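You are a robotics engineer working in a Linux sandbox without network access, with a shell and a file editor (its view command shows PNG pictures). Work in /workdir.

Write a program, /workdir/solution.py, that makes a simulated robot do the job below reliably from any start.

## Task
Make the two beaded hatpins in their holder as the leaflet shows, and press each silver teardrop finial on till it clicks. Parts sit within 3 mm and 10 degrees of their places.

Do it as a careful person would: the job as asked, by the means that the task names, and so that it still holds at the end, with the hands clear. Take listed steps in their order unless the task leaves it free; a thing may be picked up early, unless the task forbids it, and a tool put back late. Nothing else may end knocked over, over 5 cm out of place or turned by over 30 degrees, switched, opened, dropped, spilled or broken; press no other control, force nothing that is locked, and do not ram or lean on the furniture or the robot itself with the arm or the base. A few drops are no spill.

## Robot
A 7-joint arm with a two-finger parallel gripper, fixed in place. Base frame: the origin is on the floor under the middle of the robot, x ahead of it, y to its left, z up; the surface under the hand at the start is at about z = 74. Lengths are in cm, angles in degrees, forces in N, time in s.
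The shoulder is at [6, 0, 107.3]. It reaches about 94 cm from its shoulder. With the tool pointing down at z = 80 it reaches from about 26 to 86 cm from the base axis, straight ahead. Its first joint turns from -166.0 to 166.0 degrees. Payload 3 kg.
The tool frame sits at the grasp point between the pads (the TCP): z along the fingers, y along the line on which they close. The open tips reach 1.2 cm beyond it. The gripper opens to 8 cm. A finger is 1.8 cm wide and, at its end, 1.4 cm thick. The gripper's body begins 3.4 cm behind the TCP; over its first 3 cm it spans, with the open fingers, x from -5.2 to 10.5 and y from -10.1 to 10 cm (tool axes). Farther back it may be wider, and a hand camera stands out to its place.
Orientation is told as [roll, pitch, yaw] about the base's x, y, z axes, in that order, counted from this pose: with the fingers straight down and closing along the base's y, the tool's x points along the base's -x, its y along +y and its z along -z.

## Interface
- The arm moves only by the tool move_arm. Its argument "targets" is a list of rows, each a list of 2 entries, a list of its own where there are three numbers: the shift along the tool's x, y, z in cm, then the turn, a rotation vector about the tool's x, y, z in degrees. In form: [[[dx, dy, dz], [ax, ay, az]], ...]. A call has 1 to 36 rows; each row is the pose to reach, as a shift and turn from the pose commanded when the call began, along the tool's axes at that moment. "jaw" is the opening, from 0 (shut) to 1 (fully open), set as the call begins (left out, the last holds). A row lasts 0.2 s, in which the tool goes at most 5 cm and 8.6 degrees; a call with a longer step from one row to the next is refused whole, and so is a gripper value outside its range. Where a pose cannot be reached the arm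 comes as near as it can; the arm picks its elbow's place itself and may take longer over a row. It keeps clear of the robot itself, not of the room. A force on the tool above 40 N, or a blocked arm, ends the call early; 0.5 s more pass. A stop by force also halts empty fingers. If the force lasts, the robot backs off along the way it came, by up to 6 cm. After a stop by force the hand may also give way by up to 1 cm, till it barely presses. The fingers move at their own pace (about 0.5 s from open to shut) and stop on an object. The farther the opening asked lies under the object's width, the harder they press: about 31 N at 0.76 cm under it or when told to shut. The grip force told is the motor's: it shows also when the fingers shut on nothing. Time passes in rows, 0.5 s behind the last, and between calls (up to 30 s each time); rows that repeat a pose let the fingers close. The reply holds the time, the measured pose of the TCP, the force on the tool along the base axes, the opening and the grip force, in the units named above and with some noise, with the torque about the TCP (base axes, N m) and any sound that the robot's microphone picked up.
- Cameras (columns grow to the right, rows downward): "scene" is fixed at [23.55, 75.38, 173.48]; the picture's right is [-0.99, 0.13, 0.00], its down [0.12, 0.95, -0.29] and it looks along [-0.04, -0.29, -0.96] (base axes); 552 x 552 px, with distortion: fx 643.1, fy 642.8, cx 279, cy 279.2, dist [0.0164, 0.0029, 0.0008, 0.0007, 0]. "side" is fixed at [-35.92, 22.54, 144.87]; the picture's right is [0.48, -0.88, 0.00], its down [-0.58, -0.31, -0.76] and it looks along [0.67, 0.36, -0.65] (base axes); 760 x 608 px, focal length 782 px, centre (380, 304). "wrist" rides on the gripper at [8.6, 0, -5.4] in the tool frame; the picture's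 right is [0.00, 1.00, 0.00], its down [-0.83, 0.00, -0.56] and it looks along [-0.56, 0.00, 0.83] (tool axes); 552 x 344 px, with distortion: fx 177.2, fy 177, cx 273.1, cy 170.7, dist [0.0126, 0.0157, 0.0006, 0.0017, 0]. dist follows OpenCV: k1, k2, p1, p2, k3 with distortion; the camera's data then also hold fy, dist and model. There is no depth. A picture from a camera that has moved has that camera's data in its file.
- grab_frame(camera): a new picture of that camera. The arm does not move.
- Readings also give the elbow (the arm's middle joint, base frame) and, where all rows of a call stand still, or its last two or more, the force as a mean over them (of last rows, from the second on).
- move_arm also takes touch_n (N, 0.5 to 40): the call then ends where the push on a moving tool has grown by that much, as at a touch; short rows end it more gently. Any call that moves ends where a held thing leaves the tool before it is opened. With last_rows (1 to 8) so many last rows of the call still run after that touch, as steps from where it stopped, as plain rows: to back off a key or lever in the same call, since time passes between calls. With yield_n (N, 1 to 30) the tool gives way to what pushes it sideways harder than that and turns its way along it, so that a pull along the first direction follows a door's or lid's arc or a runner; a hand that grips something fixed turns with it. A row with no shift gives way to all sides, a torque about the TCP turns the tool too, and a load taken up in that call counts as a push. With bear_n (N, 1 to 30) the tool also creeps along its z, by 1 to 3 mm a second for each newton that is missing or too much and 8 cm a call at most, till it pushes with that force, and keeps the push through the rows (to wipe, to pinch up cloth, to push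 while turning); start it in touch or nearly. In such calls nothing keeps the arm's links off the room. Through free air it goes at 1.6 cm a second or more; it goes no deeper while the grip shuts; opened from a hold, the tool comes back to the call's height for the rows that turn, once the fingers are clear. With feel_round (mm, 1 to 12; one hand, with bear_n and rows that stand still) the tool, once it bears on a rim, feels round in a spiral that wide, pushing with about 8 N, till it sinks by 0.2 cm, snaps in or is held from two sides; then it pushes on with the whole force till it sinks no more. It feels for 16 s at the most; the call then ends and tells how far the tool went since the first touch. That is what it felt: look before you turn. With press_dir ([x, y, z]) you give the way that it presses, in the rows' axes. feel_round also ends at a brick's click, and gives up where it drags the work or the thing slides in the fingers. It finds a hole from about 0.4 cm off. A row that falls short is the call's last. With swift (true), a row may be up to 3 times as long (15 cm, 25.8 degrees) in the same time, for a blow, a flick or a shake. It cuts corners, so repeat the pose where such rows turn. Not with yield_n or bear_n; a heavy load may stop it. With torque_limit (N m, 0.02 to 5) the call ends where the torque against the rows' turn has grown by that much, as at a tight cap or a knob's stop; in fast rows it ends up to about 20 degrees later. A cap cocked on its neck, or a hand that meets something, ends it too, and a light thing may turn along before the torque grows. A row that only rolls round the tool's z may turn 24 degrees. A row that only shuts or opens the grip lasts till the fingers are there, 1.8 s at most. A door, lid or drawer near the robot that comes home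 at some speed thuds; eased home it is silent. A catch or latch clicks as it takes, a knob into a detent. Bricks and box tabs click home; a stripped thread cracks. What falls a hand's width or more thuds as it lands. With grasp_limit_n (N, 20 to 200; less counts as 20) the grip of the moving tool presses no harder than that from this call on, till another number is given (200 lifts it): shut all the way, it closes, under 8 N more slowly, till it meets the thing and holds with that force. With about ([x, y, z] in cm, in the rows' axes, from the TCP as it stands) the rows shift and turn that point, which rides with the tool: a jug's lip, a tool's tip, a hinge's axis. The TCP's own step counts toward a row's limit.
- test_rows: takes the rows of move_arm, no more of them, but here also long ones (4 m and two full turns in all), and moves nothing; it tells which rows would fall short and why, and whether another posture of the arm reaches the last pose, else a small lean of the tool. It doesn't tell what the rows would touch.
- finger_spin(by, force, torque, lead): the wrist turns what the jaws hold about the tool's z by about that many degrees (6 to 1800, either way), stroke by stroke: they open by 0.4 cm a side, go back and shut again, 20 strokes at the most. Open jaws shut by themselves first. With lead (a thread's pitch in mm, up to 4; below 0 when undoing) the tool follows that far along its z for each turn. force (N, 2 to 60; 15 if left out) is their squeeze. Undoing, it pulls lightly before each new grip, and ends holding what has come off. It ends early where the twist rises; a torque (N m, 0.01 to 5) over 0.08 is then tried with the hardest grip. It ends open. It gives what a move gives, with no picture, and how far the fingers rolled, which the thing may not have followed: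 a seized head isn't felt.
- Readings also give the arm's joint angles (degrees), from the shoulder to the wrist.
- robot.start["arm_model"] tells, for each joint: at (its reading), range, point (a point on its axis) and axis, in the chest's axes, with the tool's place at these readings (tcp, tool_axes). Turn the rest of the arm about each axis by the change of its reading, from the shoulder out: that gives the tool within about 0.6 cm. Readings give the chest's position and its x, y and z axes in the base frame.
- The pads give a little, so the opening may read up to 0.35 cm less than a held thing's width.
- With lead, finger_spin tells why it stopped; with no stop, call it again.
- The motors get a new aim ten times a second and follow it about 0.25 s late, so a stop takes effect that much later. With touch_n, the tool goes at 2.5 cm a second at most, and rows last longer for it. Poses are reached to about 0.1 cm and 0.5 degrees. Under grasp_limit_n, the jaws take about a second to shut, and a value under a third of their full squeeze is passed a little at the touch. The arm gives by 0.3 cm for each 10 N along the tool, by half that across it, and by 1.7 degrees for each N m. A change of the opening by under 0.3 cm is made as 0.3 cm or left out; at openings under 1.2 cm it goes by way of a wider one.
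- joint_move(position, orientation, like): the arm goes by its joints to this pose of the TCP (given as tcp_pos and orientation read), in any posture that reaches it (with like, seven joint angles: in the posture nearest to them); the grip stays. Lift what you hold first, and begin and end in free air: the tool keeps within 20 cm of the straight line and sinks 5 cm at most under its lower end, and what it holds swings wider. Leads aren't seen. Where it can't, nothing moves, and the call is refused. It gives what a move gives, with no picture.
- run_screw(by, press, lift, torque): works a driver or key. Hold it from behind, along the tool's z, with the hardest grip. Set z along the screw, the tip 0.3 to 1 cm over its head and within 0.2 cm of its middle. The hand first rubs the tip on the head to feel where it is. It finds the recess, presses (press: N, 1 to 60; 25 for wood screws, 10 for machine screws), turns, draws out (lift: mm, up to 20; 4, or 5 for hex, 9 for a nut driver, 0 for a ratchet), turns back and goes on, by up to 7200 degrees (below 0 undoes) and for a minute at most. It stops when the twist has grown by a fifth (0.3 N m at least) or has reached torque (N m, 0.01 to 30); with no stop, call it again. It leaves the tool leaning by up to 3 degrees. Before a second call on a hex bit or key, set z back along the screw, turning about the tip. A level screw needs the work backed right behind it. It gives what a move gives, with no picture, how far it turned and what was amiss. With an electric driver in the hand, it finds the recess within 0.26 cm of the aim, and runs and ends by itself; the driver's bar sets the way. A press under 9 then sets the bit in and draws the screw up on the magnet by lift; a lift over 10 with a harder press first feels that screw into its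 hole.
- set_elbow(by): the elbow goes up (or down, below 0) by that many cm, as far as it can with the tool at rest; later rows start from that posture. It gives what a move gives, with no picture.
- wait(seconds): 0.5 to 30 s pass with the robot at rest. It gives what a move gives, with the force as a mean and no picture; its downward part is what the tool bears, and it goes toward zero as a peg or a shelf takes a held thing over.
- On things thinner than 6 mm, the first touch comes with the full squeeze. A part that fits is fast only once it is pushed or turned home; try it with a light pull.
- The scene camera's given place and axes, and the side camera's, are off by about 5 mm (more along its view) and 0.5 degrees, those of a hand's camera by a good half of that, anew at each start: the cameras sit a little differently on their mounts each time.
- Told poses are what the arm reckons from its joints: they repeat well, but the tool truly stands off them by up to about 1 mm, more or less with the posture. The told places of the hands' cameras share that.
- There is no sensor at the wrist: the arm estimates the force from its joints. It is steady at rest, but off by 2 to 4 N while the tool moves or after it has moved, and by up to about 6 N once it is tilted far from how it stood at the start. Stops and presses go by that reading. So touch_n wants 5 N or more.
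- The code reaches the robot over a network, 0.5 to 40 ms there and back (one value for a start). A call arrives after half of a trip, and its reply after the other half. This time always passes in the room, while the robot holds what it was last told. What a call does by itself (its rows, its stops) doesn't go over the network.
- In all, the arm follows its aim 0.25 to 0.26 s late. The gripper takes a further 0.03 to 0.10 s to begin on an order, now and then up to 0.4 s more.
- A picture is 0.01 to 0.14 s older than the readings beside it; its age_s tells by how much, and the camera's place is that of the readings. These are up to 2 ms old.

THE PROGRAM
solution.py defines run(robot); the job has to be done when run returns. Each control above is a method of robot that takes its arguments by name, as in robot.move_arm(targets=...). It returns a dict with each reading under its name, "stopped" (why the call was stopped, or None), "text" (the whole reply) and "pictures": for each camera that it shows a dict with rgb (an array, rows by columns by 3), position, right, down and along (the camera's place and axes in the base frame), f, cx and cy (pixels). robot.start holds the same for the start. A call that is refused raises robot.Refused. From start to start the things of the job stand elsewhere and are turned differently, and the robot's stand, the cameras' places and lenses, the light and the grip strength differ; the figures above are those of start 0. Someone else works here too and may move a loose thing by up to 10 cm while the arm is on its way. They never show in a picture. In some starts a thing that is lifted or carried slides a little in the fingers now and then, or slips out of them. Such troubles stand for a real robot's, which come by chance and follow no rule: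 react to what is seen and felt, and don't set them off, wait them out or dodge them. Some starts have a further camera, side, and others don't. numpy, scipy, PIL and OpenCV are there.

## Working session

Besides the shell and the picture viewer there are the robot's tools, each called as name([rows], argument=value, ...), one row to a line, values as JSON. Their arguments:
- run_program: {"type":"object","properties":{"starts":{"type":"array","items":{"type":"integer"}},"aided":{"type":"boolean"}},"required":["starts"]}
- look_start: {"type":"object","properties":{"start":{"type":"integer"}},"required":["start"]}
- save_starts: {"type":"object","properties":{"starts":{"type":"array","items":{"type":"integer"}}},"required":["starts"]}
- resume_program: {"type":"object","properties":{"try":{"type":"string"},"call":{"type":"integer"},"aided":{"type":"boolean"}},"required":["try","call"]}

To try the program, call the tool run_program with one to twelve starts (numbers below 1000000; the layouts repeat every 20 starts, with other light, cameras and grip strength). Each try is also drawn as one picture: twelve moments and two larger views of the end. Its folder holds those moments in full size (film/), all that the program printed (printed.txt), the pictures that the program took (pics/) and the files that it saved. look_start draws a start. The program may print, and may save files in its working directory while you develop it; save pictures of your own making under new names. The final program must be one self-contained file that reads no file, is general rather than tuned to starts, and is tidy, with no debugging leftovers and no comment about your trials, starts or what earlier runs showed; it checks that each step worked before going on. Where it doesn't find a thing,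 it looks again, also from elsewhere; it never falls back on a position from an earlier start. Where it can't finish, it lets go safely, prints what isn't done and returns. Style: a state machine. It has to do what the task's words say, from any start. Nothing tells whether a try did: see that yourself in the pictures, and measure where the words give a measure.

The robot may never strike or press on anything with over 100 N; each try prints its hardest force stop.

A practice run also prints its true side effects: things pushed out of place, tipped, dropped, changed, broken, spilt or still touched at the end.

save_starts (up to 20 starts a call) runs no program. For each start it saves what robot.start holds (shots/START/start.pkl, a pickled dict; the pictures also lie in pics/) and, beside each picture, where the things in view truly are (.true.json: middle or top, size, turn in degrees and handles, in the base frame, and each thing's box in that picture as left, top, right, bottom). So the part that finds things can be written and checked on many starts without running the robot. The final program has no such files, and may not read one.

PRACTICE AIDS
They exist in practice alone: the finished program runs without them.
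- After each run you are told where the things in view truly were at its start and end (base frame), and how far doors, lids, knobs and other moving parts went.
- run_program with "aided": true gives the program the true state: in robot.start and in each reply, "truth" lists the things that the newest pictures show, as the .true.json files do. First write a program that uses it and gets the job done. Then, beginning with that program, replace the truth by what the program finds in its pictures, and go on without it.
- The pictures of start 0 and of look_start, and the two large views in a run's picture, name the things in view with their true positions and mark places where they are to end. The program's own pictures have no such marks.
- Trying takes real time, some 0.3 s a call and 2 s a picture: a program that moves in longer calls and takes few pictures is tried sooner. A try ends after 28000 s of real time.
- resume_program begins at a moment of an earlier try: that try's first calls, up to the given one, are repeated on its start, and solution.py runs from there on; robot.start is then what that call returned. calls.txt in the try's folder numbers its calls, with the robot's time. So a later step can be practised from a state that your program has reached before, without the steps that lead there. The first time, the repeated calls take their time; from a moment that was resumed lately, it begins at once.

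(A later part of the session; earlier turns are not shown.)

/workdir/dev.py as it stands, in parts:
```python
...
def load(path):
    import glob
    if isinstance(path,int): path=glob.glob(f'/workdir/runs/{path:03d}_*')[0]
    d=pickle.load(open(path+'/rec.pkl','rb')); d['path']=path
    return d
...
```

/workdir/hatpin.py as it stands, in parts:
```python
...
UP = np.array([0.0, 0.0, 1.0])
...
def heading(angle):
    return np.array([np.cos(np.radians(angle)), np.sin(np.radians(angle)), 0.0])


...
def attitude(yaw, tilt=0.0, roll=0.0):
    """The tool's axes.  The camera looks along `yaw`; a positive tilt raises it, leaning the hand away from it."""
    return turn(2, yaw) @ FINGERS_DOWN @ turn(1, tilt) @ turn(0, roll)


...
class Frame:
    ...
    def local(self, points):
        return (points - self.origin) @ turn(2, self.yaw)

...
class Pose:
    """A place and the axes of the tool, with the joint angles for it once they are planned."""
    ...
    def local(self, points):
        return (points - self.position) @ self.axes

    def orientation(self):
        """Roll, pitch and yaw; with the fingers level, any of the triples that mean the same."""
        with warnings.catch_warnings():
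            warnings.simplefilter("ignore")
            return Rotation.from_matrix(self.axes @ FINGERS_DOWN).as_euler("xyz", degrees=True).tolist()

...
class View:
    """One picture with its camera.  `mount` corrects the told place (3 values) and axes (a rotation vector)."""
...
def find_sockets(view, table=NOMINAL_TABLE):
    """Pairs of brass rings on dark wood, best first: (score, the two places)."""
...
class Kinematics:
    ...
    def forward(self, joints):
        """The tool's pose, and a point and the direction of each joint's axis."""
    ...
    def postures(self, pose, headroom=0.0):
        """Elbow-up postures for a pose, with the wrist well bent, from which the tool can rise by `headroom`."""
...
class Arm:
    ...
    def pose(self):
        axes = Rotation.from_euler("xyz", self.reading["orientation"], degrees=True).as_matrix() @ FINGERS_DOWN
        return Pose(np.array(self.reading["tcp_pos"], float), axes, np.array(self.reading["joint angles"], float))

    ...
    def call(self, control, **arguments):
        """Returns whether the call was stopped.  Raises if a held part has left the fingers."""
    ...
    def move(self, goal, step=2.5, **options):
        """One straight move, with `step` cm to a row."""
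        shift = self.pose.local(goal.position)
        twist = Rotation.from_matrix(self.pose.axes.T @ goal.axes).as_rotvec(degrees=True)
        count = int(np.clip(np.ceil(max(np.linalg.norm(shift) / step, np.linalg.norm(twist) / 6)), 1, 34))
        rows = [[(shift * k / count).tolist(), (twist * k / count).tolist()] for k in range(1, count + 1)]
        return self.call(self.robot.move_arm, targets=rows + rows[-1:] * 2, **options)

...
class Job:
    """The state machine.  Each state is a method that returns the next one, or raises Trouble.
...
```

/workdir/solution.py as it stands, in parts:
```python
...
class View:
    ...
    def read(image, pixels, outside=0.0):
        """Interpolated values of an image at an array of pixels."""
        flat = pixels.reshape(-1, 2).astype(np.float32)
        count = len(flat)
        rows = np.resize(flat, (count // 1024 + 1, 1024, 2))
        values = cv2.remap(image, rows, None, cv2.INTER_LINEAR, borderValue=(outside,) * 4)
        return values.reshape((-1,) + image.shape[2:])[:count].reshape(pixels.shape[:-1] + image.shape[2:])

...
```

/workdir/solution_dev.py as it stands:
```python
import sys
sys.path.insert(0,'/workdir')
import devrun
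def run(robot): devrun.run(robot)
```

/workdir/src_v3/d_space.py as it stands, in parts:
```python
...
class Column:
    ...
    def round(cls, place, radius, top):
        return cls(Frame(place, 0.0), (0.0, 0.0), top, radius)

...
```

View /workdir/runs/021_start102/film.png

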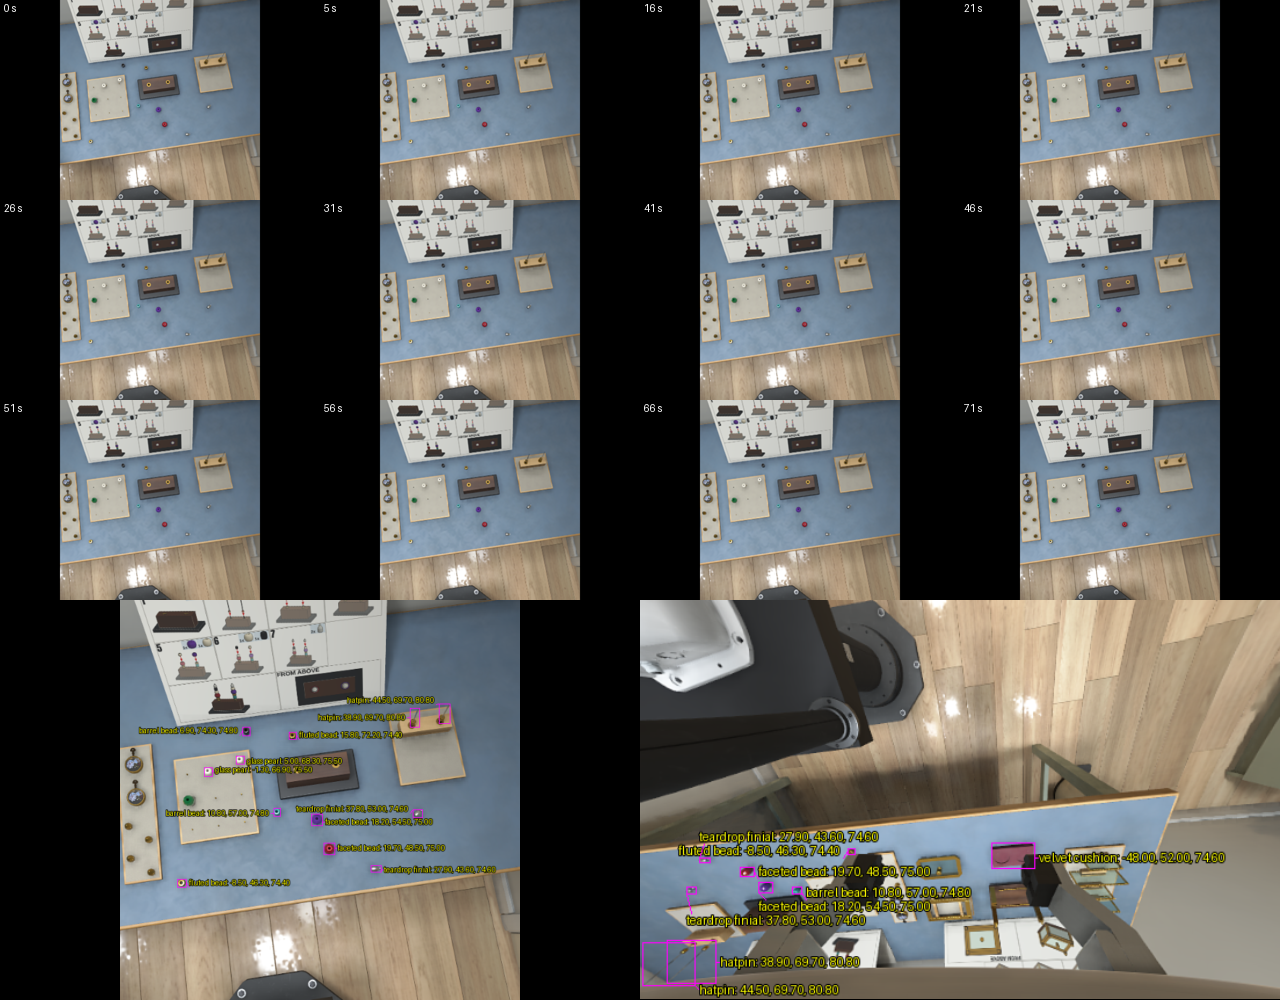

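```bash
cd /workdir; cat runs/021_start102/calls.txt | wc -l; cat dev.py; ls shots | head -50 | tr '\n' ' '
```

```text
4
"""Development wrapper: records every reply."""
import sys,pickle,inspect,traceback,time,numpy as np,cv2
class Rec:
    def __init__(s,robot):
        s._r=robot; s.start=robot.start; s.Refused=robot.Refused; s.log=[]; s.pics=[]; s.last=robot.start; s.truth=robot.start.get('truth'); s.tag=None; s.n=0
    def __getattr__(s,name):
        f=getattr(s._r,name)
        def g(**kw):
            st=[x.function for x in inspect.stack(0)[1:12] if x.filename.endswith(('hatpin.py','solution.py'))]
            r=f(**kw); s.n+=1
            if name=='grab_frame':
                (cam,p),=r['pictures'].items(); q=dict(p); q['rgb']=cv2.imencode('.png',p['rgb'])[1]
                s.truth=r.get('truth'); s.pics.append(dict(n=s.n,cam=cam,pic=q,stack=st,tag=s.tag,truth=s.truth,state={k:s.last[k] for k in ('tcp_pos','orientation','joint angles','opening','clock')}))
            elif 'tcp_pos' in r:
                s.last=r; s.log.append(dict(n=s.n,name=name,stack=st,kw={k:(v if k!='targets' else (len(v),np.round(v[-1],2).tolist())) for k,v in kw.items()},r={k:v for k,v in r.items() if k not in('pictures','text','truth')}))
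            return r
        return g
    def save(s):
        pickle.dump(dict(start=s.start,log=s.log,pics=s.pics,extra=s.__dict__.get('extra')),open('rec.pkl','wb'))
def load(path):
    import glob
    if isinstance(path,int): path=glob.glob(f'/workdir/runs/{path:03d}_*')[0]
    d=pickle.load(open(path+'/rec.pkl','rb')); d['path']=path
    return d
def view(d,p,mount=None,space=None):
    import hatpin as H
    class R: start=d['start']; Refused=Exception
    a=H.Arm(R,space); a.reading=p['state']; a.mount=d['extra']['mount'] if mount is None else mount
    q=dict(p['pic']); q['rgb']=cv2.imdecode(q['rgb'],1)
    R.grab_frame=lambda camera:{'pictures':{'wrist':q}}
    return a.look()
0 1 10 11 12 13 14 15 16 17 18 19 2 3 4 5 6 7 8 9 
```

```bash
cd /workdir; python3 - <<'E'
s=open('dev.py').read()
s=s.replace("            r=f(**kw); s.n+=1\n","""            try: r=f(**kw)
            except s.Refused as x:
                s.refused=s.__dict__.get('refused',[]); s.refused.append((s.n,name,kw,str(x),s.last['joint angles']))
                if len(s.refused)<6: print('(refused',s.n,name,{k:np.round(v,1).tolist() for k,v in kw.items() if k!='targets'},x,'at',s.last['joint angles'],')')
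                raise
            s.n+=1
""").replace("extra=s.__dict__.get('extra'))","extra=s.__dict__.get('extra'),refused=s.__dict__.get('refused'))")
open('dev.py','w').write(s)
E
cp solution_dev.py solution.py
```

```text
(no output)
```

run_program(starts=[102,104,108], aided=true)

```text
start 102: the program ran to its end; ended at 72 s after 1479 calls; force stops 0; side effects: none; picture: runs/022_start102/film.png
truly, at the start (base frame, cm): hatpin middle [38.9, 69.7, 80.8], turned 90.0 degrees; fluted bead middle [-8.5, 46.3, 74.4], turned 8.0 degrees; faceted bead middle [19.7, 48.5, 75.0], turned -118.0 degrees; glass pearl middle [-1.3, 66.9, 75.5], turned -6.0 degrees; barrel bead middle [6.9, 74.3, 74.8], turned -56.0 degrees; hatpin middle [44.5, 69.7, 80.8], turned 90.0 degrees; barrel bead middle [10.8, 57.0, 74.8], turned -90.0 degrees; fluted bead middle [15.8, 72.2, 74.4], turned -14.0 degrees; faceted bead middle [18.2, 54.5, 75.0], turned 29.0 degrees; glass pearl middle [5.0, 68.3, 75.5], turned -86.0 degrees; teardrop finial middle [27.9, 43.6, 74.6], turned -6.0 degrees; teardrop finial middle [37.8, 53.0, 74.6], turned 31.0 degrees; acorn nut middle [-13.7, 49.0, 75.7], turned 90.0 degrees; acorn nut middle [-17.3, 52.1, 75.7], turned 90.0 degrees; casket lid middle [-29.5, 54.0, 75.3], turned 0.0 degrees; acorn nut middle [-13.7, 55.2, 75.7], turned 90.0 degrees
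truly, at the end (base frame, cm): hatpin middle [38.9, 69.7, 80.8], turned 90.0 degrees; fluted bead middle [-8.5, 46.3, 74.4], turned 8.0 degrees; faceted bead middle [19.7, 48.5, 75.0], turned -118.0 degrees; glass pearl middle [-1.3, 66.9, 75.5], turned -6.0 degrees; barrel bead middle [6.9, 74.3, 74.8], turned -56.0 degrees; hatpin middle [44.5, 69.7, 80.8], turned 90.0 degrees; barrel bead middle [10.8, 57.0, 74.8], turned -90.0 degrees; fluted bead middle [15.8, 72.2, 74.4], turned -14.0 degrees; faceted bead middle [18.2, 54.5, 75.0], turned 29.0 degrees; glass pearl middle [5.0, 68.3, 75.5], turned -86.0 degrees; teardrop finial middle [27.9, 43.6, 74.6], turned -6.0 degrees; teardrop finial middle [37.8, 53.0, 74.6], turned 31.0 degrees; casket lid middle [-29.5, 54.0, 75.3], turned 0.0 degrees; velvet cushion middle [-48.0, 52.0, 74.6], turned 0.0 degrees; acorn nut middle [-13.7, 49.0, 75.7], turned 90.0 degrees; acorn nut middle [-17.3, 52.1, 75.7], turned 90.0 degrees
(refused 0 joint_move {'position': [-11.1, 51.0, 112.2], 'orientation': [7.1, 13.1, 43.2], 'like': [68.2, -4.4, 34.7, 115.7, 18.6, 69.4, 53.6]} it found no way there; nothing moved at [58.7, -32.1, 68.7, 141.3, 36.1, 57.3, 102.4] )
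(refused 0 joint_move {'position': [-20.4, 42.1, 108.8], 'orientation': [2.3, 10.0, 23.7], 'like': [63.4, -18.2, 51.7, 128.5, 27.3, 63.3, 78.0]} it found no way there; nothing moved at [58.7, -32.1, 68.7, 141.3, 36.1, 57.3, 102.4] )
(refused 0 joint_move {'position': [-22.5, 38.0, 104.8], 'orientation': [0.2, 5.8, 12.4], 'like': [61.1, -25.2, 60.2, 134.9, 31.7, 60.3, 90.2]} it found no way there; nothing moved at [58.7, -32.1, 68.7, 141.3, 36.1, 57.3, 102.4] )
(refused 0 joint_move {'position': [-7.3, 51.7, 111.8], 'orientation': [6.8, 12.8, 38.9], 'like': [64.2, -5.1, 34.5, 116.9, 18.6, 69.0, 53.4]} it found no way there; nothing moved at [58.7, -32.1, 68.7, 141.3, 36.1, 57.3, 102.4] )
(refused 0 joint_move {'position': [-18.7, 42.9, 108.6], 'orientation': [2.2, 9.7, 21.5], 'like': [61.4, -18.6, 51.6, 129.1, 27.4, 63.1, 77.9]} it found no way there; nothing moved at [58.7, -32.1, 68.7, 141.3, 36.1, 57.3, 102.4] )
Trouble: the holder was not found.
Trouble: the holder was not found.
Trouble: the holder was not found.
Trouble: the holder was not found.
Trouble: the holder was not found.
Trouble: the holder was not found.
Trouble: the holder was not found.
Trouble: the holder was not found.
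Trouble: the holder was not found.
Trouble: the holder was not found.
Trouble: the holder was not found.
Trouble: the holder was not found.
Not done: all of the job
cpu 39 pics 0

start 104: the program ran to its end; ended at 958 s after 602 calls; force stops 0; side effects: none; picture: runs/022_start104/film.png
truly, at the start (base frame, cm): hatpin middle [73.8, 23.8, 80.8], turned 47.0 degrees; fluted bead middle [53.2, 40.6, 74.4], turned 87.0 degrees; faceted bead middle [59.6, 40.1, 75.0], turned 40.0 degrees; glass pearl middle [48.4, 30.0, 74.7], turned 7.0 degrees; barrel bead middle [48.9, 21.4, 74.8], turned 42.0 degrees; hatpin middle [77.9, 19.9, 80.8], turned 47.0 degrees; barrel bead middle [36.4, 41.8, 75.6], turned -107.0 degrees; fluted bead middle [41.2, 41.9, 75.2], turned 25.0 degrees; faceted bead middle [50.4, 53.1, 75.0], turned -23.0 degrees; glass pearl middle [57.7, 43.7, 74.7], turned 62.0 degrees; teardrop finial middle [49.7, 44.7, 75.4], turned -143.0 degrees; teardrop finial middle [58.5, 17.8, 74.6], turned -166.0 degrees; hatpin holder middle [58.7, 31.1, 76.8], turned -45.0 degrees; bead board middle [41.7, 44.6, 74.6], turned -50.0 degrees; pin board middle [73.6, 19.3, 75.8], turned -43.0 degrees; spare green bead middle [38.1, 48.1, 75.8], turned 40.0 degrees
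truly, at the end (base frame, cm): hatpin middle [56.1, 33.7, 81.4], turned 80.0 degrees; fluted bead middle [56.1, 33.7, 80.9], turned -26.0 degrees; faceted bead middle [56.1, 33.7, 82.4], turned 55.0 degrees; glass pearl middle [56.1, 33.7, 84.1], turned 13.0 degrees; barrel bead middle [56.1, 33.6, 85.6], turned 58.0 degrees; hatpin middle [61.2, 28.5, 81.4], turned 123.0 degrees; barrel bead middle [61.2, 28.5, 81.3], turned 153.0 degrees; fluted bead middle [61.2, 28.5, 82.5], turned 19.0 degrees; faceted bead middle [61.2, 28.5, 84.0], turned -29.0 degrees; glass pearl middle [61.2, 28.5, 85.7], turned 67.0 degrees; teardrop finial middle [61.2, 28.5, 87.4], turned 151.0 degrees; teardrop finial middle [56.1, 33.7, 87.4], turned 168.0 degrees; hatpin holder middle [58.7, 31.1, 76.8], turned -45.0 degrees; pin board middle [73.5, 19.3, 75.8], turned -43.0 degrees; hatpin leaflet middle [74.7, 46.8, 87.3], turned -45.0 degrees; bead board middle [42.1, 44.4, 74.6], turned -49.0 degrees
Trouble: the part slipped out of the fingers.
Both hatpins are made, and both finials have clicked.
cpu 66 pics 137

start 108: the program ran to its end; ended at 958 s after 609 calls; force stops 0; side effects: none; picture: runs/022_start108/film.png
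truly, at the start (base frame, cm): hatpin middle [44.8, 69.1, 80.8], turned 72.0 degrees; fluted bead middle [0.5, 56.3, 75.2], turned -74.0 degrees; faceted bead middle [-2.7, 80.1, 75.0], turned -66.0 degrees; glass pearl middle [16.0, 44.4, 74.7], turned 154.0 degrees; barrel bead middle [10.4, 73.1, 74.8], turned 73.0 degrees; hatpin middle [50.2, 67.4, 80.8], turned 72.0 degrees; barrel bead middle [21.8, 70.3, 74.8], turned 124.0 degrees; fluted bead middle [-5.1, 66.0, 74.4], turned 117.0 degrees; faceted bead middle [2.5, 50.5, 75.0], turned 65.0 degrees; glass pearl middle [17.2, 49.8, 74.7], turned 167.0 degrees; teardrop finial middle [16.0, 74.0, 74.6], turned 82.0 degrees; teardrop finial middle [22.6, 44.4, 74.6], turned 49.0 degrees
truly, at the end (base frame, cm): hatpin middle [20.9, 63.5, 81.4], turned 92.0 degrees; fluted bead middle [28.0, 63.4, 82.5], turned -13.0 degrees; faceted bead middle [20.8, 63.4, 82.4], turned 129.0 degrees; glass pearl middle [20.8, 63.5, 84.1], turned 163.0 degrees; barrel bead middle [20.9, 63.4, 85.6], turned 71.0 degrees; hatpin middle [28.1, 63.5, 81.4], turned 123.0 degrees; barrel bead middle [28.0, 63.5, 81.3], turned 121.0 degrees; fluted bead middle [20.8, 63.5, 80.9], turned 15.0 degrees; faceted bead middle [28.0, 63.5, 84.0], turned 65.0 degrees; glass pearl middle [28.0, 63.5, 85.7], turned 175.0 degrees; teardrop finial middle [20.9, 63.5, 87.4], turned -91.0 degrees; teardrop finial middle [28.1, 63.5, 87.4], turned -69.0 degrees; hatpin holder middle [24.5, 63.5, 76.8], turned 0.0 degrees; pin board middle [46.5, 65.1, 75.8], turned -18.0 degrees; hatpin leaflet middle [24.8, 86.7, 87.3], turned 1.0 degrees; bead board middle [4.5, 62.0, 74.6], turned 0.0 degrees
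Trouble: the gold fluted bead has gone from its place.
Both hatpins are made, and both finials have clicked.
cpu 60 pics 140
```

```bash
cd /workdir; cat > t28.py <<'E'
from an import *
d=dev.load('runs/022_start102'); s=d['start']
print({k:s[k] for k in ('tcp_pos','orientation','joint angles','elbow')}, s['arm_model']['range'])
for l in d['log']: print(l['n'],l['name'],l['kw'],l['r']['tcp_pos'],l['r']['joint angles'],l['r']['stopped'])
R=d['refused']; print(len(R))
import collections
print(collections.Counter((r[0],r[3]) for r in R))
seen=set()
for r in R:
    if r[0]>0 and (r[0] not in seen): seen.add(r[0]); print(r)
for i in range(20):
    s=pickle.load(open(f'shots/{i}/start.pkl','rb')); print(i,s['tcp_pos'],s['orientation'],s['joint angles'])
E
sed -i '1a import pickle' t28.py; python3 t28.py
```

```text
{'tcp_pos': [-22.43, 34.4, 99.83], 'orientation': [0.0, 0.0, 0.1], 'joint angles': [58.7, -32.1, 68.7, 141.3, 36.1, 57.3, 102.4], 'elbow': [-7.99, -8.19, 135.71]} [[-164.0, 164.0], [-99.0, 99.0], [-164.0, 164.0], [6.0, 174.0], [-164.0, 164.0], [-33.0, 179.0], [-209.0, 119.0]]
1 joint_move {'position': [-25.60402203564887, 33.999006002468846, 103.37032676155032], 'orientation': [-0.4237894012166957, 3.6320857557616, 18.421540356452052], 'like': [66.42758984441006, -26.429374612924548, 61.869998448128, 136.82347236994784, 31.360532977400236, 59.71141071720573, 90.37292004904882]} [-25.67, 34.05, 103.39] [66.0, -26.4, 62.3, 136.6, 31.3, 59.9, 90.1] None
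2 joint_move {'position': [-35.26883756876706, 26.820560169541835, 106.32439922905286], 'orientation': [-1.7202486517894955, 6.4619117362599665, 61.29920063173955], 'like': [84.40983751430045, -14.412384933185695, 57.510531260200956, 127.48232622134888, 20.14089036773506, 64.79054487950602, 70.02210132922083]} [-35.28, 26.76, 106.35] [83.4, -15.0, 58.6, 127.4, 20.4, 65.0, 69.6] None
3 move_arm {'targets': (3, [[0, 0, 0], [0, 0, 0]]), 'jaw': 0.875} [-35.24, 26.81, 106.35] [83.3, -15.0, 58.5, 127.5, 20.6, 65.0, 69.8] None
1476
Counter({(3, 'it found no way there; nothing moved'): 1353, (2, 'it found no way there; nothing moved'): 59, (1, 'it found no way there; nothing moved'): 47, (0, 'it found no way there; nothing moved'): 17})
(1, 'joint_move', {'position': [-27.82529605420779, 33.90642241161949, 106.21816867282715], 'orientation': [0.33285836566531063, 6.458943300695414, 36.025803394957826], 'like': [74.15517968882013, -20.758749225849094, 55.039996896256, 132.34694473989566, 26.62106595480047, 62.12282143441146, 78.34584009809763]}, 'it found no way there; nothing moved', [66.0, -26.4, 62.3, 136.6, 31.3, 59.9, 90.1])
(2, 'joint_move', {'position': [-42.28497834450542, 19.179274611284168, 107.61612947204176], 'orientation': [-1.2115664648595519, 8.971236209684152, 101.75717097610224], 'like': [102.8196750286009, -2.424769866371392, 52.721062520401915, 118.36465244269777, 8.981780735470124, 69.68108975901202, 49.94420265844166]}, 'it found no way there; nothing moved', [83.4, -15.0, 58.6, 127.4, 20.4, 65.0, 69.6])
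(3, 'joint_move', {'position': [-15.981928915078832, 51.300299879754895, 110.19087952533579], 'orientation': [6.011125758648227, 12.1526103169576, 69.790200880186], 'like': [80.47348993473989, 4.189897767131953, 29.561224716543595, 108.83316960091514, 10.829847307034276, 73.20479667196682, 37.25885909232219]}, 'it found no way there; nothing moved', [83.3, -15.0, 58.5, 127.5, 20.6, 65.0, 69.8])
0 [21.39, 45.38, 108.74] [-0.2, 0.0, 0.2] [70.7, -12.3, 0.5, 129.9, 0.0, 62.6, 71.0]
1 [8.85, 54.38, 105.87] [0.0, 0.0, 0.0] [84.4, 0.2, 2.6, 120.2, 0.0, 59.6, 86.9]
2 [30.18, 47.16, 109.34] [0.0, 0.0, -0.1] [60.8, -4.0, 2.1, 119.9, 0.1, 64.1, 62.8]
3 [12.36, 39.74, 101.7] [0.0, 0.0, 0.0] [78.9, -21.3, 1.9, 149.7, 0.9, 51.6, 80.2]
4 [13.18, 37.86, 110.3] [0.0, 0.0, -0.1] [78.7, -30.2, 0.5, 143.8, 0.3, 66.5, 79.1]
5 [16.22, 46.8, 109.4] [0.0, 0.0, -0.1] [77.2, -12.7, 0.5, 129.4, 0.1, 63.4, 77.7]
6 [-1.62, 45.04, 101.12] [0.0, 0.0, 0.1] [38.7, -21.6, 59.4, 139.7, 23.1, 54.0, 82.1]
7 [21.86, 38.27, 108.36] [0.0, -0.1, 0.1] [66.5, -23.8, 0.9, 141.5, 0.4, 62.3, 67.1]
8 [6.63, 45.9, 109.36] [-0.1, 0.0, 0.1] [63.1, -17.8, 24.2, 132.7, 8.0, 63.9, 82.7]
9 [32.02, 45.93, 109.93] [0.0, 0.0, -0.1] [58.6, -4.5, 1.8, 119.6, 0.2, 64.9, 60.4]
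10 [14.7, 53.78, 109.57] [0.0, 0.0, 0.0] [79.5, -1.5, 1.2, 116.6, 0.0, 64.9, 80.8]
11 [29.4, 39.68, 101.55] [-0.1, 0.1, 0.1] [58.9, -10.8, 0.6, 139.6, 0.2, 51.3, 59.2]
12 [40.58, 33.86, 99.41] [0.0, 0.0, 0.0] [43.9, -5.1, 0.5, 136.8, 0.0, 48.3, 44.4]
13 [33.93, 44.51, 104.97] [0.0, 0.0, 0.0] [57.9, -2.4, 0.0, 124.8, 0.0, 57.7, 57.9]
14 [-3.63, 45.0, 103.51] [0.0, 0.0, 0.1] [48.2, -20.3, 51.7, 137.6, 18.9, 56.7, 87.4]
15 [19.66, 42.91, 108.88] [0.0, 0.0, -0.1] [71.4, -17.6, 0.9, 135.0, 0.3, 62.6, 72.2]
16 [41.13, 24.31, 102.33] [0.0, 0.1, 0.2] [34.0, -17.3, 0.7, 144.9, 0.3, 52.5, 34.2]
17 [40.87, 17.15, 100.21] [0.0, 0.0, 0.0] [23.8, -22.5, 2.4, 153.1, 1.2, 49.4, 25.2]
18 [26.1, 42.14, 104.05] [0.0, 0.0, 0.0] [63.9, -11.8, 0.6, 136.6, 0.1, 55.1, 64.4]
19 [26.31, 39.68, 102.04] [0.0, 0.0, 0.0] [62.1, -13.8, 0.8, 141.9, 0.3, 51.8, 62.7]
```

```bash
cd /workdir; cat > t29.py <<'E'
from an import *
import collections,pickle,os
# refusals and stops over all recorded runs
for path in sorted(glob.glob('runs/0[12]*')):
    if not os.path.exists(path+'/rec.pkl'): continue
    d=dev.load(path)
    st=[(l['n'],l['name'],l['stack'][:3],l['r']['stopped'][:70]) for l in d['log'] if l['r']['stopped'] and 'touch_n' not in l['kw']]
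    print(path,d['start']['joint angles'],d['start']['tcp_pos'],len(d.get('refused') or []),st)
E
python3 t29.py | cut -c1-420
```

```text
runs/010_start1 [84.4, 0.2, 2.6, 120.2, 0.0, 59.6, 86.9] [8.85, 54.38, 105.87] 0 []
runs/010_start10 [79.5, -1.5, 1.2, 116.6, 0.0, 64.9, 80.8] [14.7, 53.78, 109.57] 0 []
runs/010_start11 [58.9, -10.8, 0.6, 139.6, 0.2, 51.3, 59.2] [29.4, 39.68, 101.55] 0 []
runs/010_start12 [43.9, -5.1, 0.5, 136.8, 0.0, 48.3, 44.4] [40.58, 33.86, 99.41] 0 []
runs/010_start13 [57.9, -2.4, 0.0, 124.8, 0.0, 57.7, 57.9] [33.93, 44.51, 104.97] 0 []
runs/010_start19 [62.1, -13.8, 0.8, 141.9, 0.3, 51.8, 62.7] [26.31, 39.68, 102.04] 0 []
runs/010_start4 [78.7, -30.2, 0.5, 143.8, 0.3, 66.5, 79.1] [13.18, 37.86, 110.3] 0 []
runs/010_start5 [77.2, -12.7, 0.5, 129.4, 0.1, 63.4, 77.7] [16.22, 46.8, 109.4] 0 []
runs/010_start7 [66.5, -23.8, 0.9, 141.5, 0.4, 62.3, 67.1] [21.86, 38.27, 108.36] 0 []
runs/010_start9 [58.6, -4.5, 1.8, 119.6, 0.2, 64.9, 60.4] [32.02, 45.93, 109.93] 0 []
runs/011_start0 [70.7, -12.3, 0.5, 129.9, 0.0, 62.6, 71.0] [21.39, 45.38, 108.74] 0 []
runs/011_start13 [57.9, -2.4, 0.0, 124.8, 0.0, 57.7, 57.9] [33.93, 44.51, 104.97] 0 []
runs/012_start1 [84.4, 0.2, 2.6, 120.2, 0.0, 59.6, 86.9] [8.85, 54.38, 105.87] 0 []
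runs/012_start12 [43.9, -5.1, 0.5, 136.8, 0.0, 48.3, 44.4] [40.58, 33.86, 99.41] 0 []
runs/012_start2 [60.8, -4.0, 2.1, 119.9, 0.1, 64.1, 62.8] [30.18, 47.16, 109.34] 0 []
runs/012_start3 [78.9, -21.3, 1.9, 149.7, 0.9, 51.6, 80.2] [12.36, 39.74, 101.7] 0 []
runs/012_start5 [77.2, -12.7, 0.5, 129.4, 0.1, 63.4, 77.7] [16.22, 46.8, 109.4] 0 [(64, 'move_arm', ['call', 'move', 'settle'], 'stopped in row 4: the held thing left the tool; the commanded pose is '), (140, 'move_arm', ['call', 'move', 'settle'], 'stopped in row 4: the held thing left the tool; the commanded pose is ')]
runs/012_start6 [38.7, -21.6, 59.4, 139.7, 23.1, 54.0, 82.1] [-1.62, 45.04, 101.12] 0 []
runs/012_start7 [66.5, -23.8, 0.9, 141.5, 0.4, 62.3, 67.1] [21.86, 38.27, 108.36] 0 []
runs/012_start8 [63.1, -17.8, 24.2, 132.7, 8.0, 63.9, 82.7] [6.63, 45.9, 109.36] 0 [(160, 'move_arm', ['call', 'move', 'settle'], 'stopped in row 3: the held thing left the tool; the commanded pose is ')]
runs/014_start0 [70.7, -12.3, 0.5, 129.9, 0.0, 62.6, 71.0] [21.39, 45.38, 108.74] 0 [(139, 'joint_move', ['call', 'swing', 'travel'], 'the held thing left the tool; the commanded pose is now the measured o')]
runs/014_start10 [79.5, -1.5, 1.2, 116.6, 0.0, 64.9, 80.8] [14.7, 53.78, 109.57] 0 []
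runs/014_start11 [58.9, -10.8, 0.6, 139.6, 0.2, 51.3, 59.2] [29.4, 39.68, 101.55] 0 []
runs/014_start14 [48.2, -20.3, 51.7, 137.6, 18.9, 56.7, 87.4] [-3.63, 45.0, 103.51] 0 []
runs/014_start15 [71.4, -17.6, 0.9, 135.0, 0.3, 62.6, 72.2] [19.66, 42.91, 108.88] 0 [(436, 'move_arm', ['call', 'set_jaw', 'put_down'], 'stopped in row 2: the force on the tool passed its limit at 40 N (the ')]
runs/014_start16 [34.0, -17.3, 0.7, 144.9, 0.3, 52.5, 34.2] [41.13, 24.31, 102.33] 0 [(144, 'move_arm', ['call', 'shut', 'pick_up'], 'stopped in row 1: the force on the tool passed its limit at 40 N (the ')]
runs/014_start17 [23.8, -22.5, 2.4, 153.1, 1.2, 49.4, 25.2] [40.87, 17.15, 100.21] 0 []
runs/014_start18 [63.9, -11.8, 0.6, 136.6, 0.1, 55.1, 64.4] [26.1, 42.14, 104.05] 0 []
runs/014_start19 [62.1, -13.8, 0.8, 141.9, 0.3, 51.8, 62.7] [26.31, 39.68, 102.04] 0 []
runs/014_start4 [78.7, -30.2, 0.5, 143.8, 0.3, 66.5, 79.1] [13.18, 37.86, 110.3] 0 [(452, 'joint_move', ['call', 'swing', 'swing'], 'the held thing left the tool; the commanded pose is now the measured o')]
runs/014_start7 [66.5, -23.8, 0.9, 141.5, 0.4, 62.3, 67.1] [21.86, 38.27, 108.36] 0 []
runs/014_start9 [58.6, -4.5, 1.8, 119.6, 0.2, 64.9, 60.4] [32.02, 45.93, 109.93] 0 []
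runs/016_start21 [51.0, -12.2, 46.6, 131.1, 10.4, 58.0, 91.3] [-1.92, 48.43, 105.11] 0 [(795, 'move_arm', ['call', 'move', 'press'], 'stopped in row 3: the force on the tool passed its limit at 40 N (the ')]
runs/016_start22 [72.5, -32.3, 0.9, 150.9, 0.5, 61.4, 72.9] [16.43, 35.03, 106.57] 0 []
runs/016_start23 [30.7, -18.8, 1.7, 140.9, 0.6, 57.9, 31.9] [42.56, 23.26, 105.73] 0 [(152, 'move_arm', ['call', 'move', 'settle'], 'stopped in row 4: the held thing left the tool; the commanded pose is ')]
runs/016_start25 [8.3, -33.1, 1.4, 156.4, 1.0, 56.8, 9.0] [40.56, 5.92, 103.41] 0 []
runs/016_start26 [57.5, -1.6, 0.0, 125.9, 0.0, 55.7, 57.5] [34.25, 44.28, 103.61] 0 []
runs/016_start27 [47.3, -17.3, 0.1, 139.2, 0.0, 58.1, 47.4] [35.93, 32.57, 105.88] 0 []
runs/016_start28 [73.9, -17.4, 1.6, 149.6, 0.6, 47.7, 74.9] [16.33, 39.97, 99.58] 0 []
runs/016_start32 [58.9, -15.8, 47.0, 131.2, 13.3, 60.4, 98.2] [-9.22, 45.79, 106.58] 0 []
runs/017_start41 [44.9, -5.1, 0.6, 125.6, 0.1, 59.5, 45.5] [42.03, 36.78, 106.49] 0 []
runs/017_start42 [54.3, -20.8, 46.5, 143.0, 18.7, 53.2, 87.4] [-2.9, 43.01, 101.39] 0 []
runs/017_start43 [38.2, -15.1, 0.5, 143.7, 0.2, 51.3, 38.5] [40.14, 27.33, 101.75] 0 []
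runs/017_start45 [11.5, -25.1, 1.2, 150.5, 0.5, 54.7, 12.2] [43.96, 8.53, 103.18] 0 []
runs/017_start46 [83.2, 2.5, 0.3, 127.1, 0.0, 50.4, 83.5] [11.96, 52.92, 99.69] 0 []
runs/017_start47 [27.2, -38.5, 1.5, 155.8, 1.1, 62.8, 27.9] [35.31, 16.16, 106.2] 0 []
runs/017_start48 [61.5, -10.2, 47.1, 123.1, 8.3, 64.1, 104.6] [-12.23, 47.95, 109.25] 0 []
runs/017_start52 [54.2, -12.7, 47.1, 131.4, 10.9, 57.8, 94.8] [-5.14, 47.65, 105.07] 0 []
runs/017_start53 [116.7, -9.9, 0.1, 128.8, 0.0, 61.1, 116.8] [-16.16, 43.79, 107.79] 0 []
runs/017_start56 [66.0, -4.1, 31.0, 128.5, 2.5, 55.0, 95.4] [-0.52, 50.9, 103.34] 0 []
runs/020_start22 [72.5, -32.3, 0.9, 150.9, 0.5, 61.4, 72.9] [16.43, 35.03, 106.57] 0 []
runs/020_start23 [30.7, -18.8, 1.7, 140.9, 0.6, 57.9, 31.9] [42.56, 23.26, 105.73] 0 []
runs/020_start24 [30.0, -7.9, 0.3, 130.3, 0.0, 57.6, 30.2] [48.71, 24.91, 105.42] 0 []
runs/020_start25 [8.3, -33.1, 1.4, 156.4, 1.0, 56.8, 9.0] [40.56, 5.92, 103.41] 0 []
runs/020_start26 [57.5, -1.6, 0.0, 125.9, 0.0, 55.7, 57.5] [34.25, 44.28, 103.61] 0 []
runs/020_start27 [47.3, -17.3, 0.1, 139.2, 0.0, 58.1, 47.4] [35.93, 32.57, 105.88] 0 []
runs/020_start28 [73.9, -17.4, 1.6, 149.6, 0.6, 47.7, 74.9] [16.33, 39.97, 99.58] 0 []
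runs/020_start32 [58.9, -15.8, 47.0, 131.2, 13.3, 60.4, 98.2] [-9.22, 45.79, 106.58] 0 []
runs/022_start102 [58.7, -32.1, 68.7, 141.3, 36.1, 57.3, 102.4] [-22.43, 34.4, 99.83] 1476 []
runs/022_start104 [23.6, -17.1, 0.3, 142.1, 0.1, 55.0, 23.9] [45.83, 17.65, 104.0] 0 [(500, 'move_arm', ['call', 'move', 'settle'], 'stopped in row 10: the held thing left the tool; the commanded pose is')]
runs/022_start108 [44.4, -18.6, 0.1, 139.3, 0.0, 59.2, 44.4] [37.25, 30.71, 106.66] 0 []
```

```bash
cd /workdir; python3 - <<'E'
import cv2,numpy as np,json
ims=[cv2.imread(f'runs/021_start102/pics/000_{c}.png') for c in ('scene','side','wrist')]
h=608
o=np.hstack([cv2.resize(i,(int(i.shape[1]*h/i.shape[0]),h)) for i in ims[:2]]); w=cv2.resize(ims[2],None,fx=1.5,fy=1.5)
o=np.vstack([o,np.pad(w,((0,0),(0,o.shape[1]-w.shape[1]),(0,0)))]); cv2.imwrite('v/s102.png',o)
for c in ('scene','side','wrist'): print(json.load(open(f'runs/021_start102/pics/000_{c}.json'))['position'])
E
python3 - <<'E'
import sys; sys.path.insert(0,'/workdir')
import os; os.chdir('/workdir')
from an import *
d=dev.load('runs/022_start102'); s=d['start']
for n,p in s['pictures'].items(): print(n,[(round(float(a),2),b.mean(0)) for a,b in find_sockets(View(p))[:3]])
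E
```

```text
[16.09, 34.82, 174.98]
[-59.24, 74.23, 135.03]
[-31.01, 34.49, 105.23]
scene [(0.35, array([19.4, 64.4, 79.6]))]
wrist []
side []
```

View /workdir/v/s102.png

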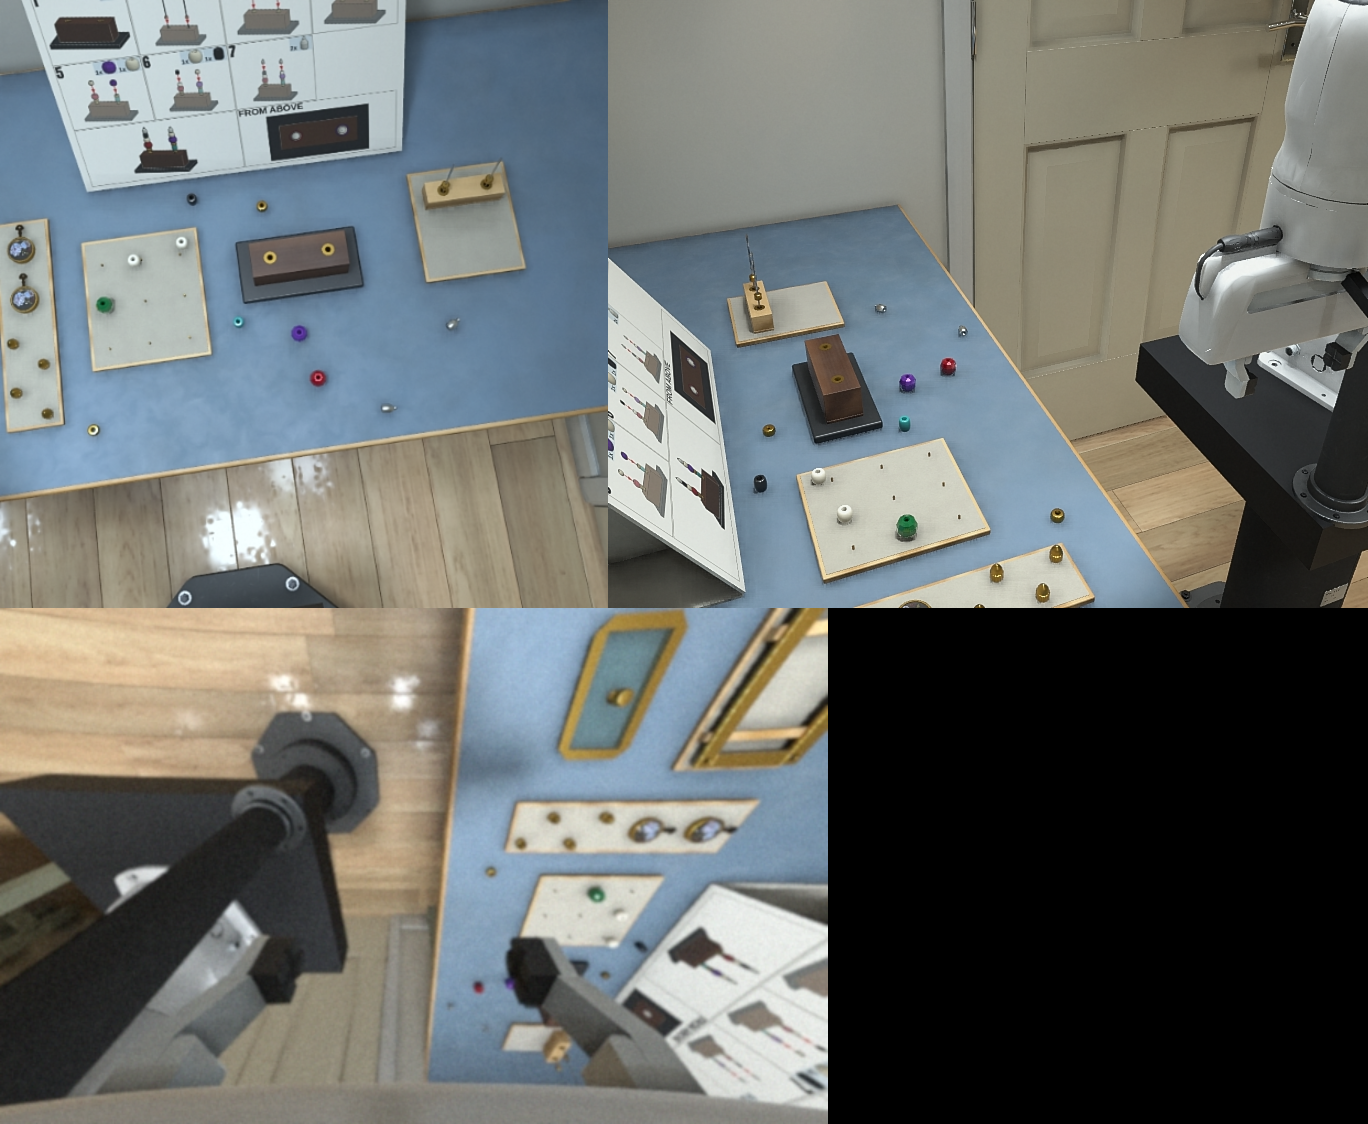

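```bash
cd /workdir; cat > solution.py <<'E'
import sys
sys.path.insert(0,'/workdir')
from hatpin import *
def run(robot):
    j=Job(robot); a=j.arm
    np.set_printoptions(precision=1,suppress=True)
    goal=Pose(63*heading(73)+103*UP,attitude(73,15)); goal.joints=next(a.kinematics.postures(goal))
    print('links',a.kinematics.forward(a.pose.joints)[1], 'goal',goal.joints)
    def rows(goal):
        shift=a.pose.local(goal.position); tw=Rotation.from_matrix(a.pose.axes.T@goal.axes).as_rotvec(degrees=True)
        return [[(shift*k/20).tolist(),(tw*k/20).tolist()] for k in range(1,21)]
    print(robot.test_rows(targets=rows(goal))['text'])
    start=a.pose
    for k in range(1,9):
        try:
            a.call(robot.joint_move,position=goal.position.tolist(),orientation=goal.orientation(),like=goal.joints.tolist()); print('joint ok',a.pose.joints); break
        except NoWay as x: print(x)
        a.move(Pose(start.position+(goal.position-start.position)*k/8,start.axes)); print(k,a.pose.position,a.pose.joints,a.reading['elbow'],a.reading['stopped'])
        robot.grab_frame(camera='side')
E
```

```text
(no output)
```

run_program(starts=[102], aided=true)

```text
start 102: the program ran to its end; ended at 12 s after 25 calls; force stops 0; side effects: none; picture: runs/023_start102/film.png
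truly, at the start (base frame, cm): hatpin middle [38.9, 69.7, 80.8], turned 90.0 degrees; fluted bead middle [-8.5, 46.3, 74.4], turned 8.0 degrees; faceted bead middle [19.7, 48.5, 75.0], turned -118.0 degrees; glass pearl middle [-1.3, 66.9, 75.5], turned -6.0 degrees; barrel bead middle [6.9, 74.3, 74.8], turned -56.0 degrees; hatpin middle [44.5, 69.7, 80.8], turned 90.0 degrees; barrel bead middle [10.8, 57.0, 74.8], turned -90.0 degrees; fluted bead middle [15.8, 72.2, 74.4], turned -14.0 degrees; faceted bead middle [18.2, 54.5, 75.0], turned 29.0 degrees; glass pearl middle [5.0, 68.3, 75.5], turned -86.0 degrees; teardrop finial middle [27.9, 43.6, 74.6], turned -6.0 degrees; teardrop finial middle [37.8, 53.0, 74.6], turned 31.0 degrees; acorn nut middle [-13.7, 49.0, 75.7], turned 90.0 degrees; acorn nut middle [-17.3, 52.1, 75.7], turned 90.0 degrees; casket lid middle [-29.5, 54.0, 75.3], turned 0.0 degrees; acorn nut middle [-13.7, 55.2, 75.7], turned 90.0 degrees
truly, at the end (base frame, cm): hatpin middle [38.9, 69.7, 80.8], turned 90.0 degrees; fluted bead middle [-8.5, 46.3, 74.4], turned 8.0 degrees; faceted bead middle [19.7, 48.5, 75.0], turned -118.0 degrees; glass pearl middle [-1.3, 66.9, 75.5], turned -6.0 degrees; barrel bead middle [6.9, 74.3, 74.8], turned -56.0 degrees; hatpin middle [44.5, 69.7, 80.8], turned 90.0 degrees; barrel bead middle [10.8, 57.0, 74.8], turned -90.0 degrees; fluted bead middle [15.8, 72.2, 74.4], turned -14.0 degrees; faceted bead middle [18.2, 54.5, 75.0], turned 29.0 degrees; glass pearl middle [5.0, 68.3, 75.5], turned -86.0 degrees; teardrop finial middle [27.9, 43.6, 74.6], turned -6.0 degrees; teardrop finial middle [37.8, 53.0, 74.6], turned 31.0 degrees; spare green bead middle [-5.5, 61.5, 75.8], turned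 90.0 degrees; bead board middle [-0.5, 62.0, 74.6], turned 0.0 degrees; acorn nut middle [-13.7, 49.0, 75.7], turned 90.0 degrees; acorn nut middle [-13.7, 55.2, 75.7], turned 90.0 degrees
links [[  6.    0.  107.3]
 [  6.    0.  107.3]
 [ -2.7 -14.3 134.1]
 [ -8.   -8.2 135.7]
 [-20.5  25.8 120.5]
 [-20.5  25.8 120.5]
 [-22.4  34.4 109.8]] goal [77.4 22.8  0.6 91.   1.1 81.1  4.7]
would fall short: row 7, 11, 12, 13, 14, 15, 16, 17, 18, 19, 20 (row 7: the arm would meet the robot's body; short by 2.1 cm and 3.0 degrees; another posture of the arm reaches the last pose)
the robot refused a move (it found no way there; nothing moved)
1 [-17.3  37.6 100.2] [ 45.8 -42.6  71.6 140.5  45.5  64.4  87.7] [-13.2, -8.5, 132.31] None
the robot refused a move (it found no way there; nothing moved)
2 [-12.2  40.8 100.6] [ 28.8 -62.9  74.  137.4  60.3  80.3  70.1] [-21.62, -6.11, 123.69] None
the robot refused a move (it found no way there; nothing moved)
3 [ -7.   44.1 101.1] [ 10.9 -87.1  70.6 133.   74.4 102.   55.7] [-26.3, 1.69, 111.6] None
the robot refused a move (it found no way there; nothing moved)
4 [ -2.1  47.3 101.4] [ -0.4 -91.4  69.5 129.1  77.8 106.6  48.9] [-25.59, 8.01, 109.4] None
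the robot refused a move (it found no way there; nothing moved)
5 [  2.2  50.  101.7] [ -6.5 -83.7  72.4 125.1  74.5 100.6  46. ] [-24.1, 11.3, 113.19] None
the robot refused a move (it found no way there; nothing moved)
6 [  2.2  50.  101.7] [ -6.4 -83.8  72.4 125.1  74.6 100.6  45.9] [-24.1, 11.3, 113.19] None
the robot refused a move (it found no way there; nothing moved)
7 [  2.2  50.  101.7] [ -6.4 -83.8  72.4 125.1  74.6 100.6  46. ] [-24.1, 11.3, 113.19] None
the robot refused a move (it found no way there; nothing moved)
8 [  2.2  50.  101.7] [ -6.4 -83.8  72.4 125.1  74.6 100.6  46. ] [-24.1, 11.3, 113.19] None
```

```bash
cd /workdir; ls runs/023_start102/pics; python3 - <<'E'
import cv2,numpy as np,glob
fs=sorted(glob.glob('runs/023_start102/pics/*side.png'))
ims=[cv2.imread(f)[:, 300:] for f in [fs[0],fs[1],fs[2],fs[3],fs[4],fs[5]]]
o=np.vstack([np.hstack(ims[:3]),np.hstack(ims[3:])]); cv2.imwrite('v/s102b.png',o)
E
```

```text
000_scene.json
000_scene.png
000_side.json
000_side.png
000_wrist.json
000_wrist.png
004_side.json
004_side.png
007_side.json
007_side.png
011_side.json
011_side.png
014_side.json
014_side.png
017_side.json
017_side.png
020_side.json
020_side.png
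023_side.json
023_side.png
027_side.json
027_side.png
```

save_starts(starts=[200,201,202,203,204,205,206,207,208,209,210,211,212,213,214,215,216,217,218,219])

```text
shots/200: start.pkl, pics/000_scene.true.json, pics/000_wrist.true.json, pics/000_side.true.json
shots/201: start.pkl, pics/000_scene.true.json, pics/000_wrist.true.json, pics/000_side.true.json
shots/202: start.pkl, pics/000_scene.true.json, pics/000_wrist.true.json, pics/000_side.true.json
shots/203: start.pkl, pics/000_scene.true.json, pics/000_wrist.true.json, pics/000_side.true.json
shots/204: start.pkl, pics/000_scene.true.json, pics/000_wrist.true.json, pics/000_side.true.json
shots/205: start.pkl, pics/000_scene.true.json, pics/000_wrist.true.json, pics/000_side.true.json
shots/206: start.pkl, pics/000_scene.true.json, pics/000_wrist.true.json, pics/000_side.true.json
shots/207: start.pkl, pics/000_scene.true.json, pics/000_wrist.true.json, pics/000_side.true.json
shots/208: start.pkl, pics/000_scene.true.json, pics/000_wrist.true.json, pics/000_side.true.json
shots/209: start.pkl, pics/000_scene.true.json, pics/000_wrist.true.json, pics/000_side.true.json
shots/210: start.pkl, pics/000_scene.true.json, pics/000_wrist.true.json, pics/000_side.true.json
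shots/211: start.pkl, pics/000_scene.true.json, pics/000_wrist.true.json, pics/000_side.true.json
shots/212: start.pkl, pics/000_scene.true.json, pics/000_wrist.true.json, pics/000_side.true.json
shots/213: start.pkl, pics/000_scene.true.json, pics/000_wrist.true.json, pics/000_side.true.json
shots/214: start.pkl, pics/000_scene.true.json, pics/000_wrist.true.json, pics/000_side.true.json
shots/215: start.pkl, pics/000_scene.true.json, pics/000_wrist.true.json, pics/000_side.true.json
shots/216: start.pkl, pics/000_scene.true.json, pics/000_wrist.true.json, pics/000_side.true.json
shots/217: start.pkl, pics/000_scene.true.json, pics/000_wrist.true.json, pics/000_side.true.json
shots/218: start.pkl, pics/000_scene.true.json, pics/000_wrist.true.json, pics/000_side.true.json
shots/219: start.pkl, pics/000_scene.true.json, pics/000_wrist.true.json, pics/000_side.true.json
```

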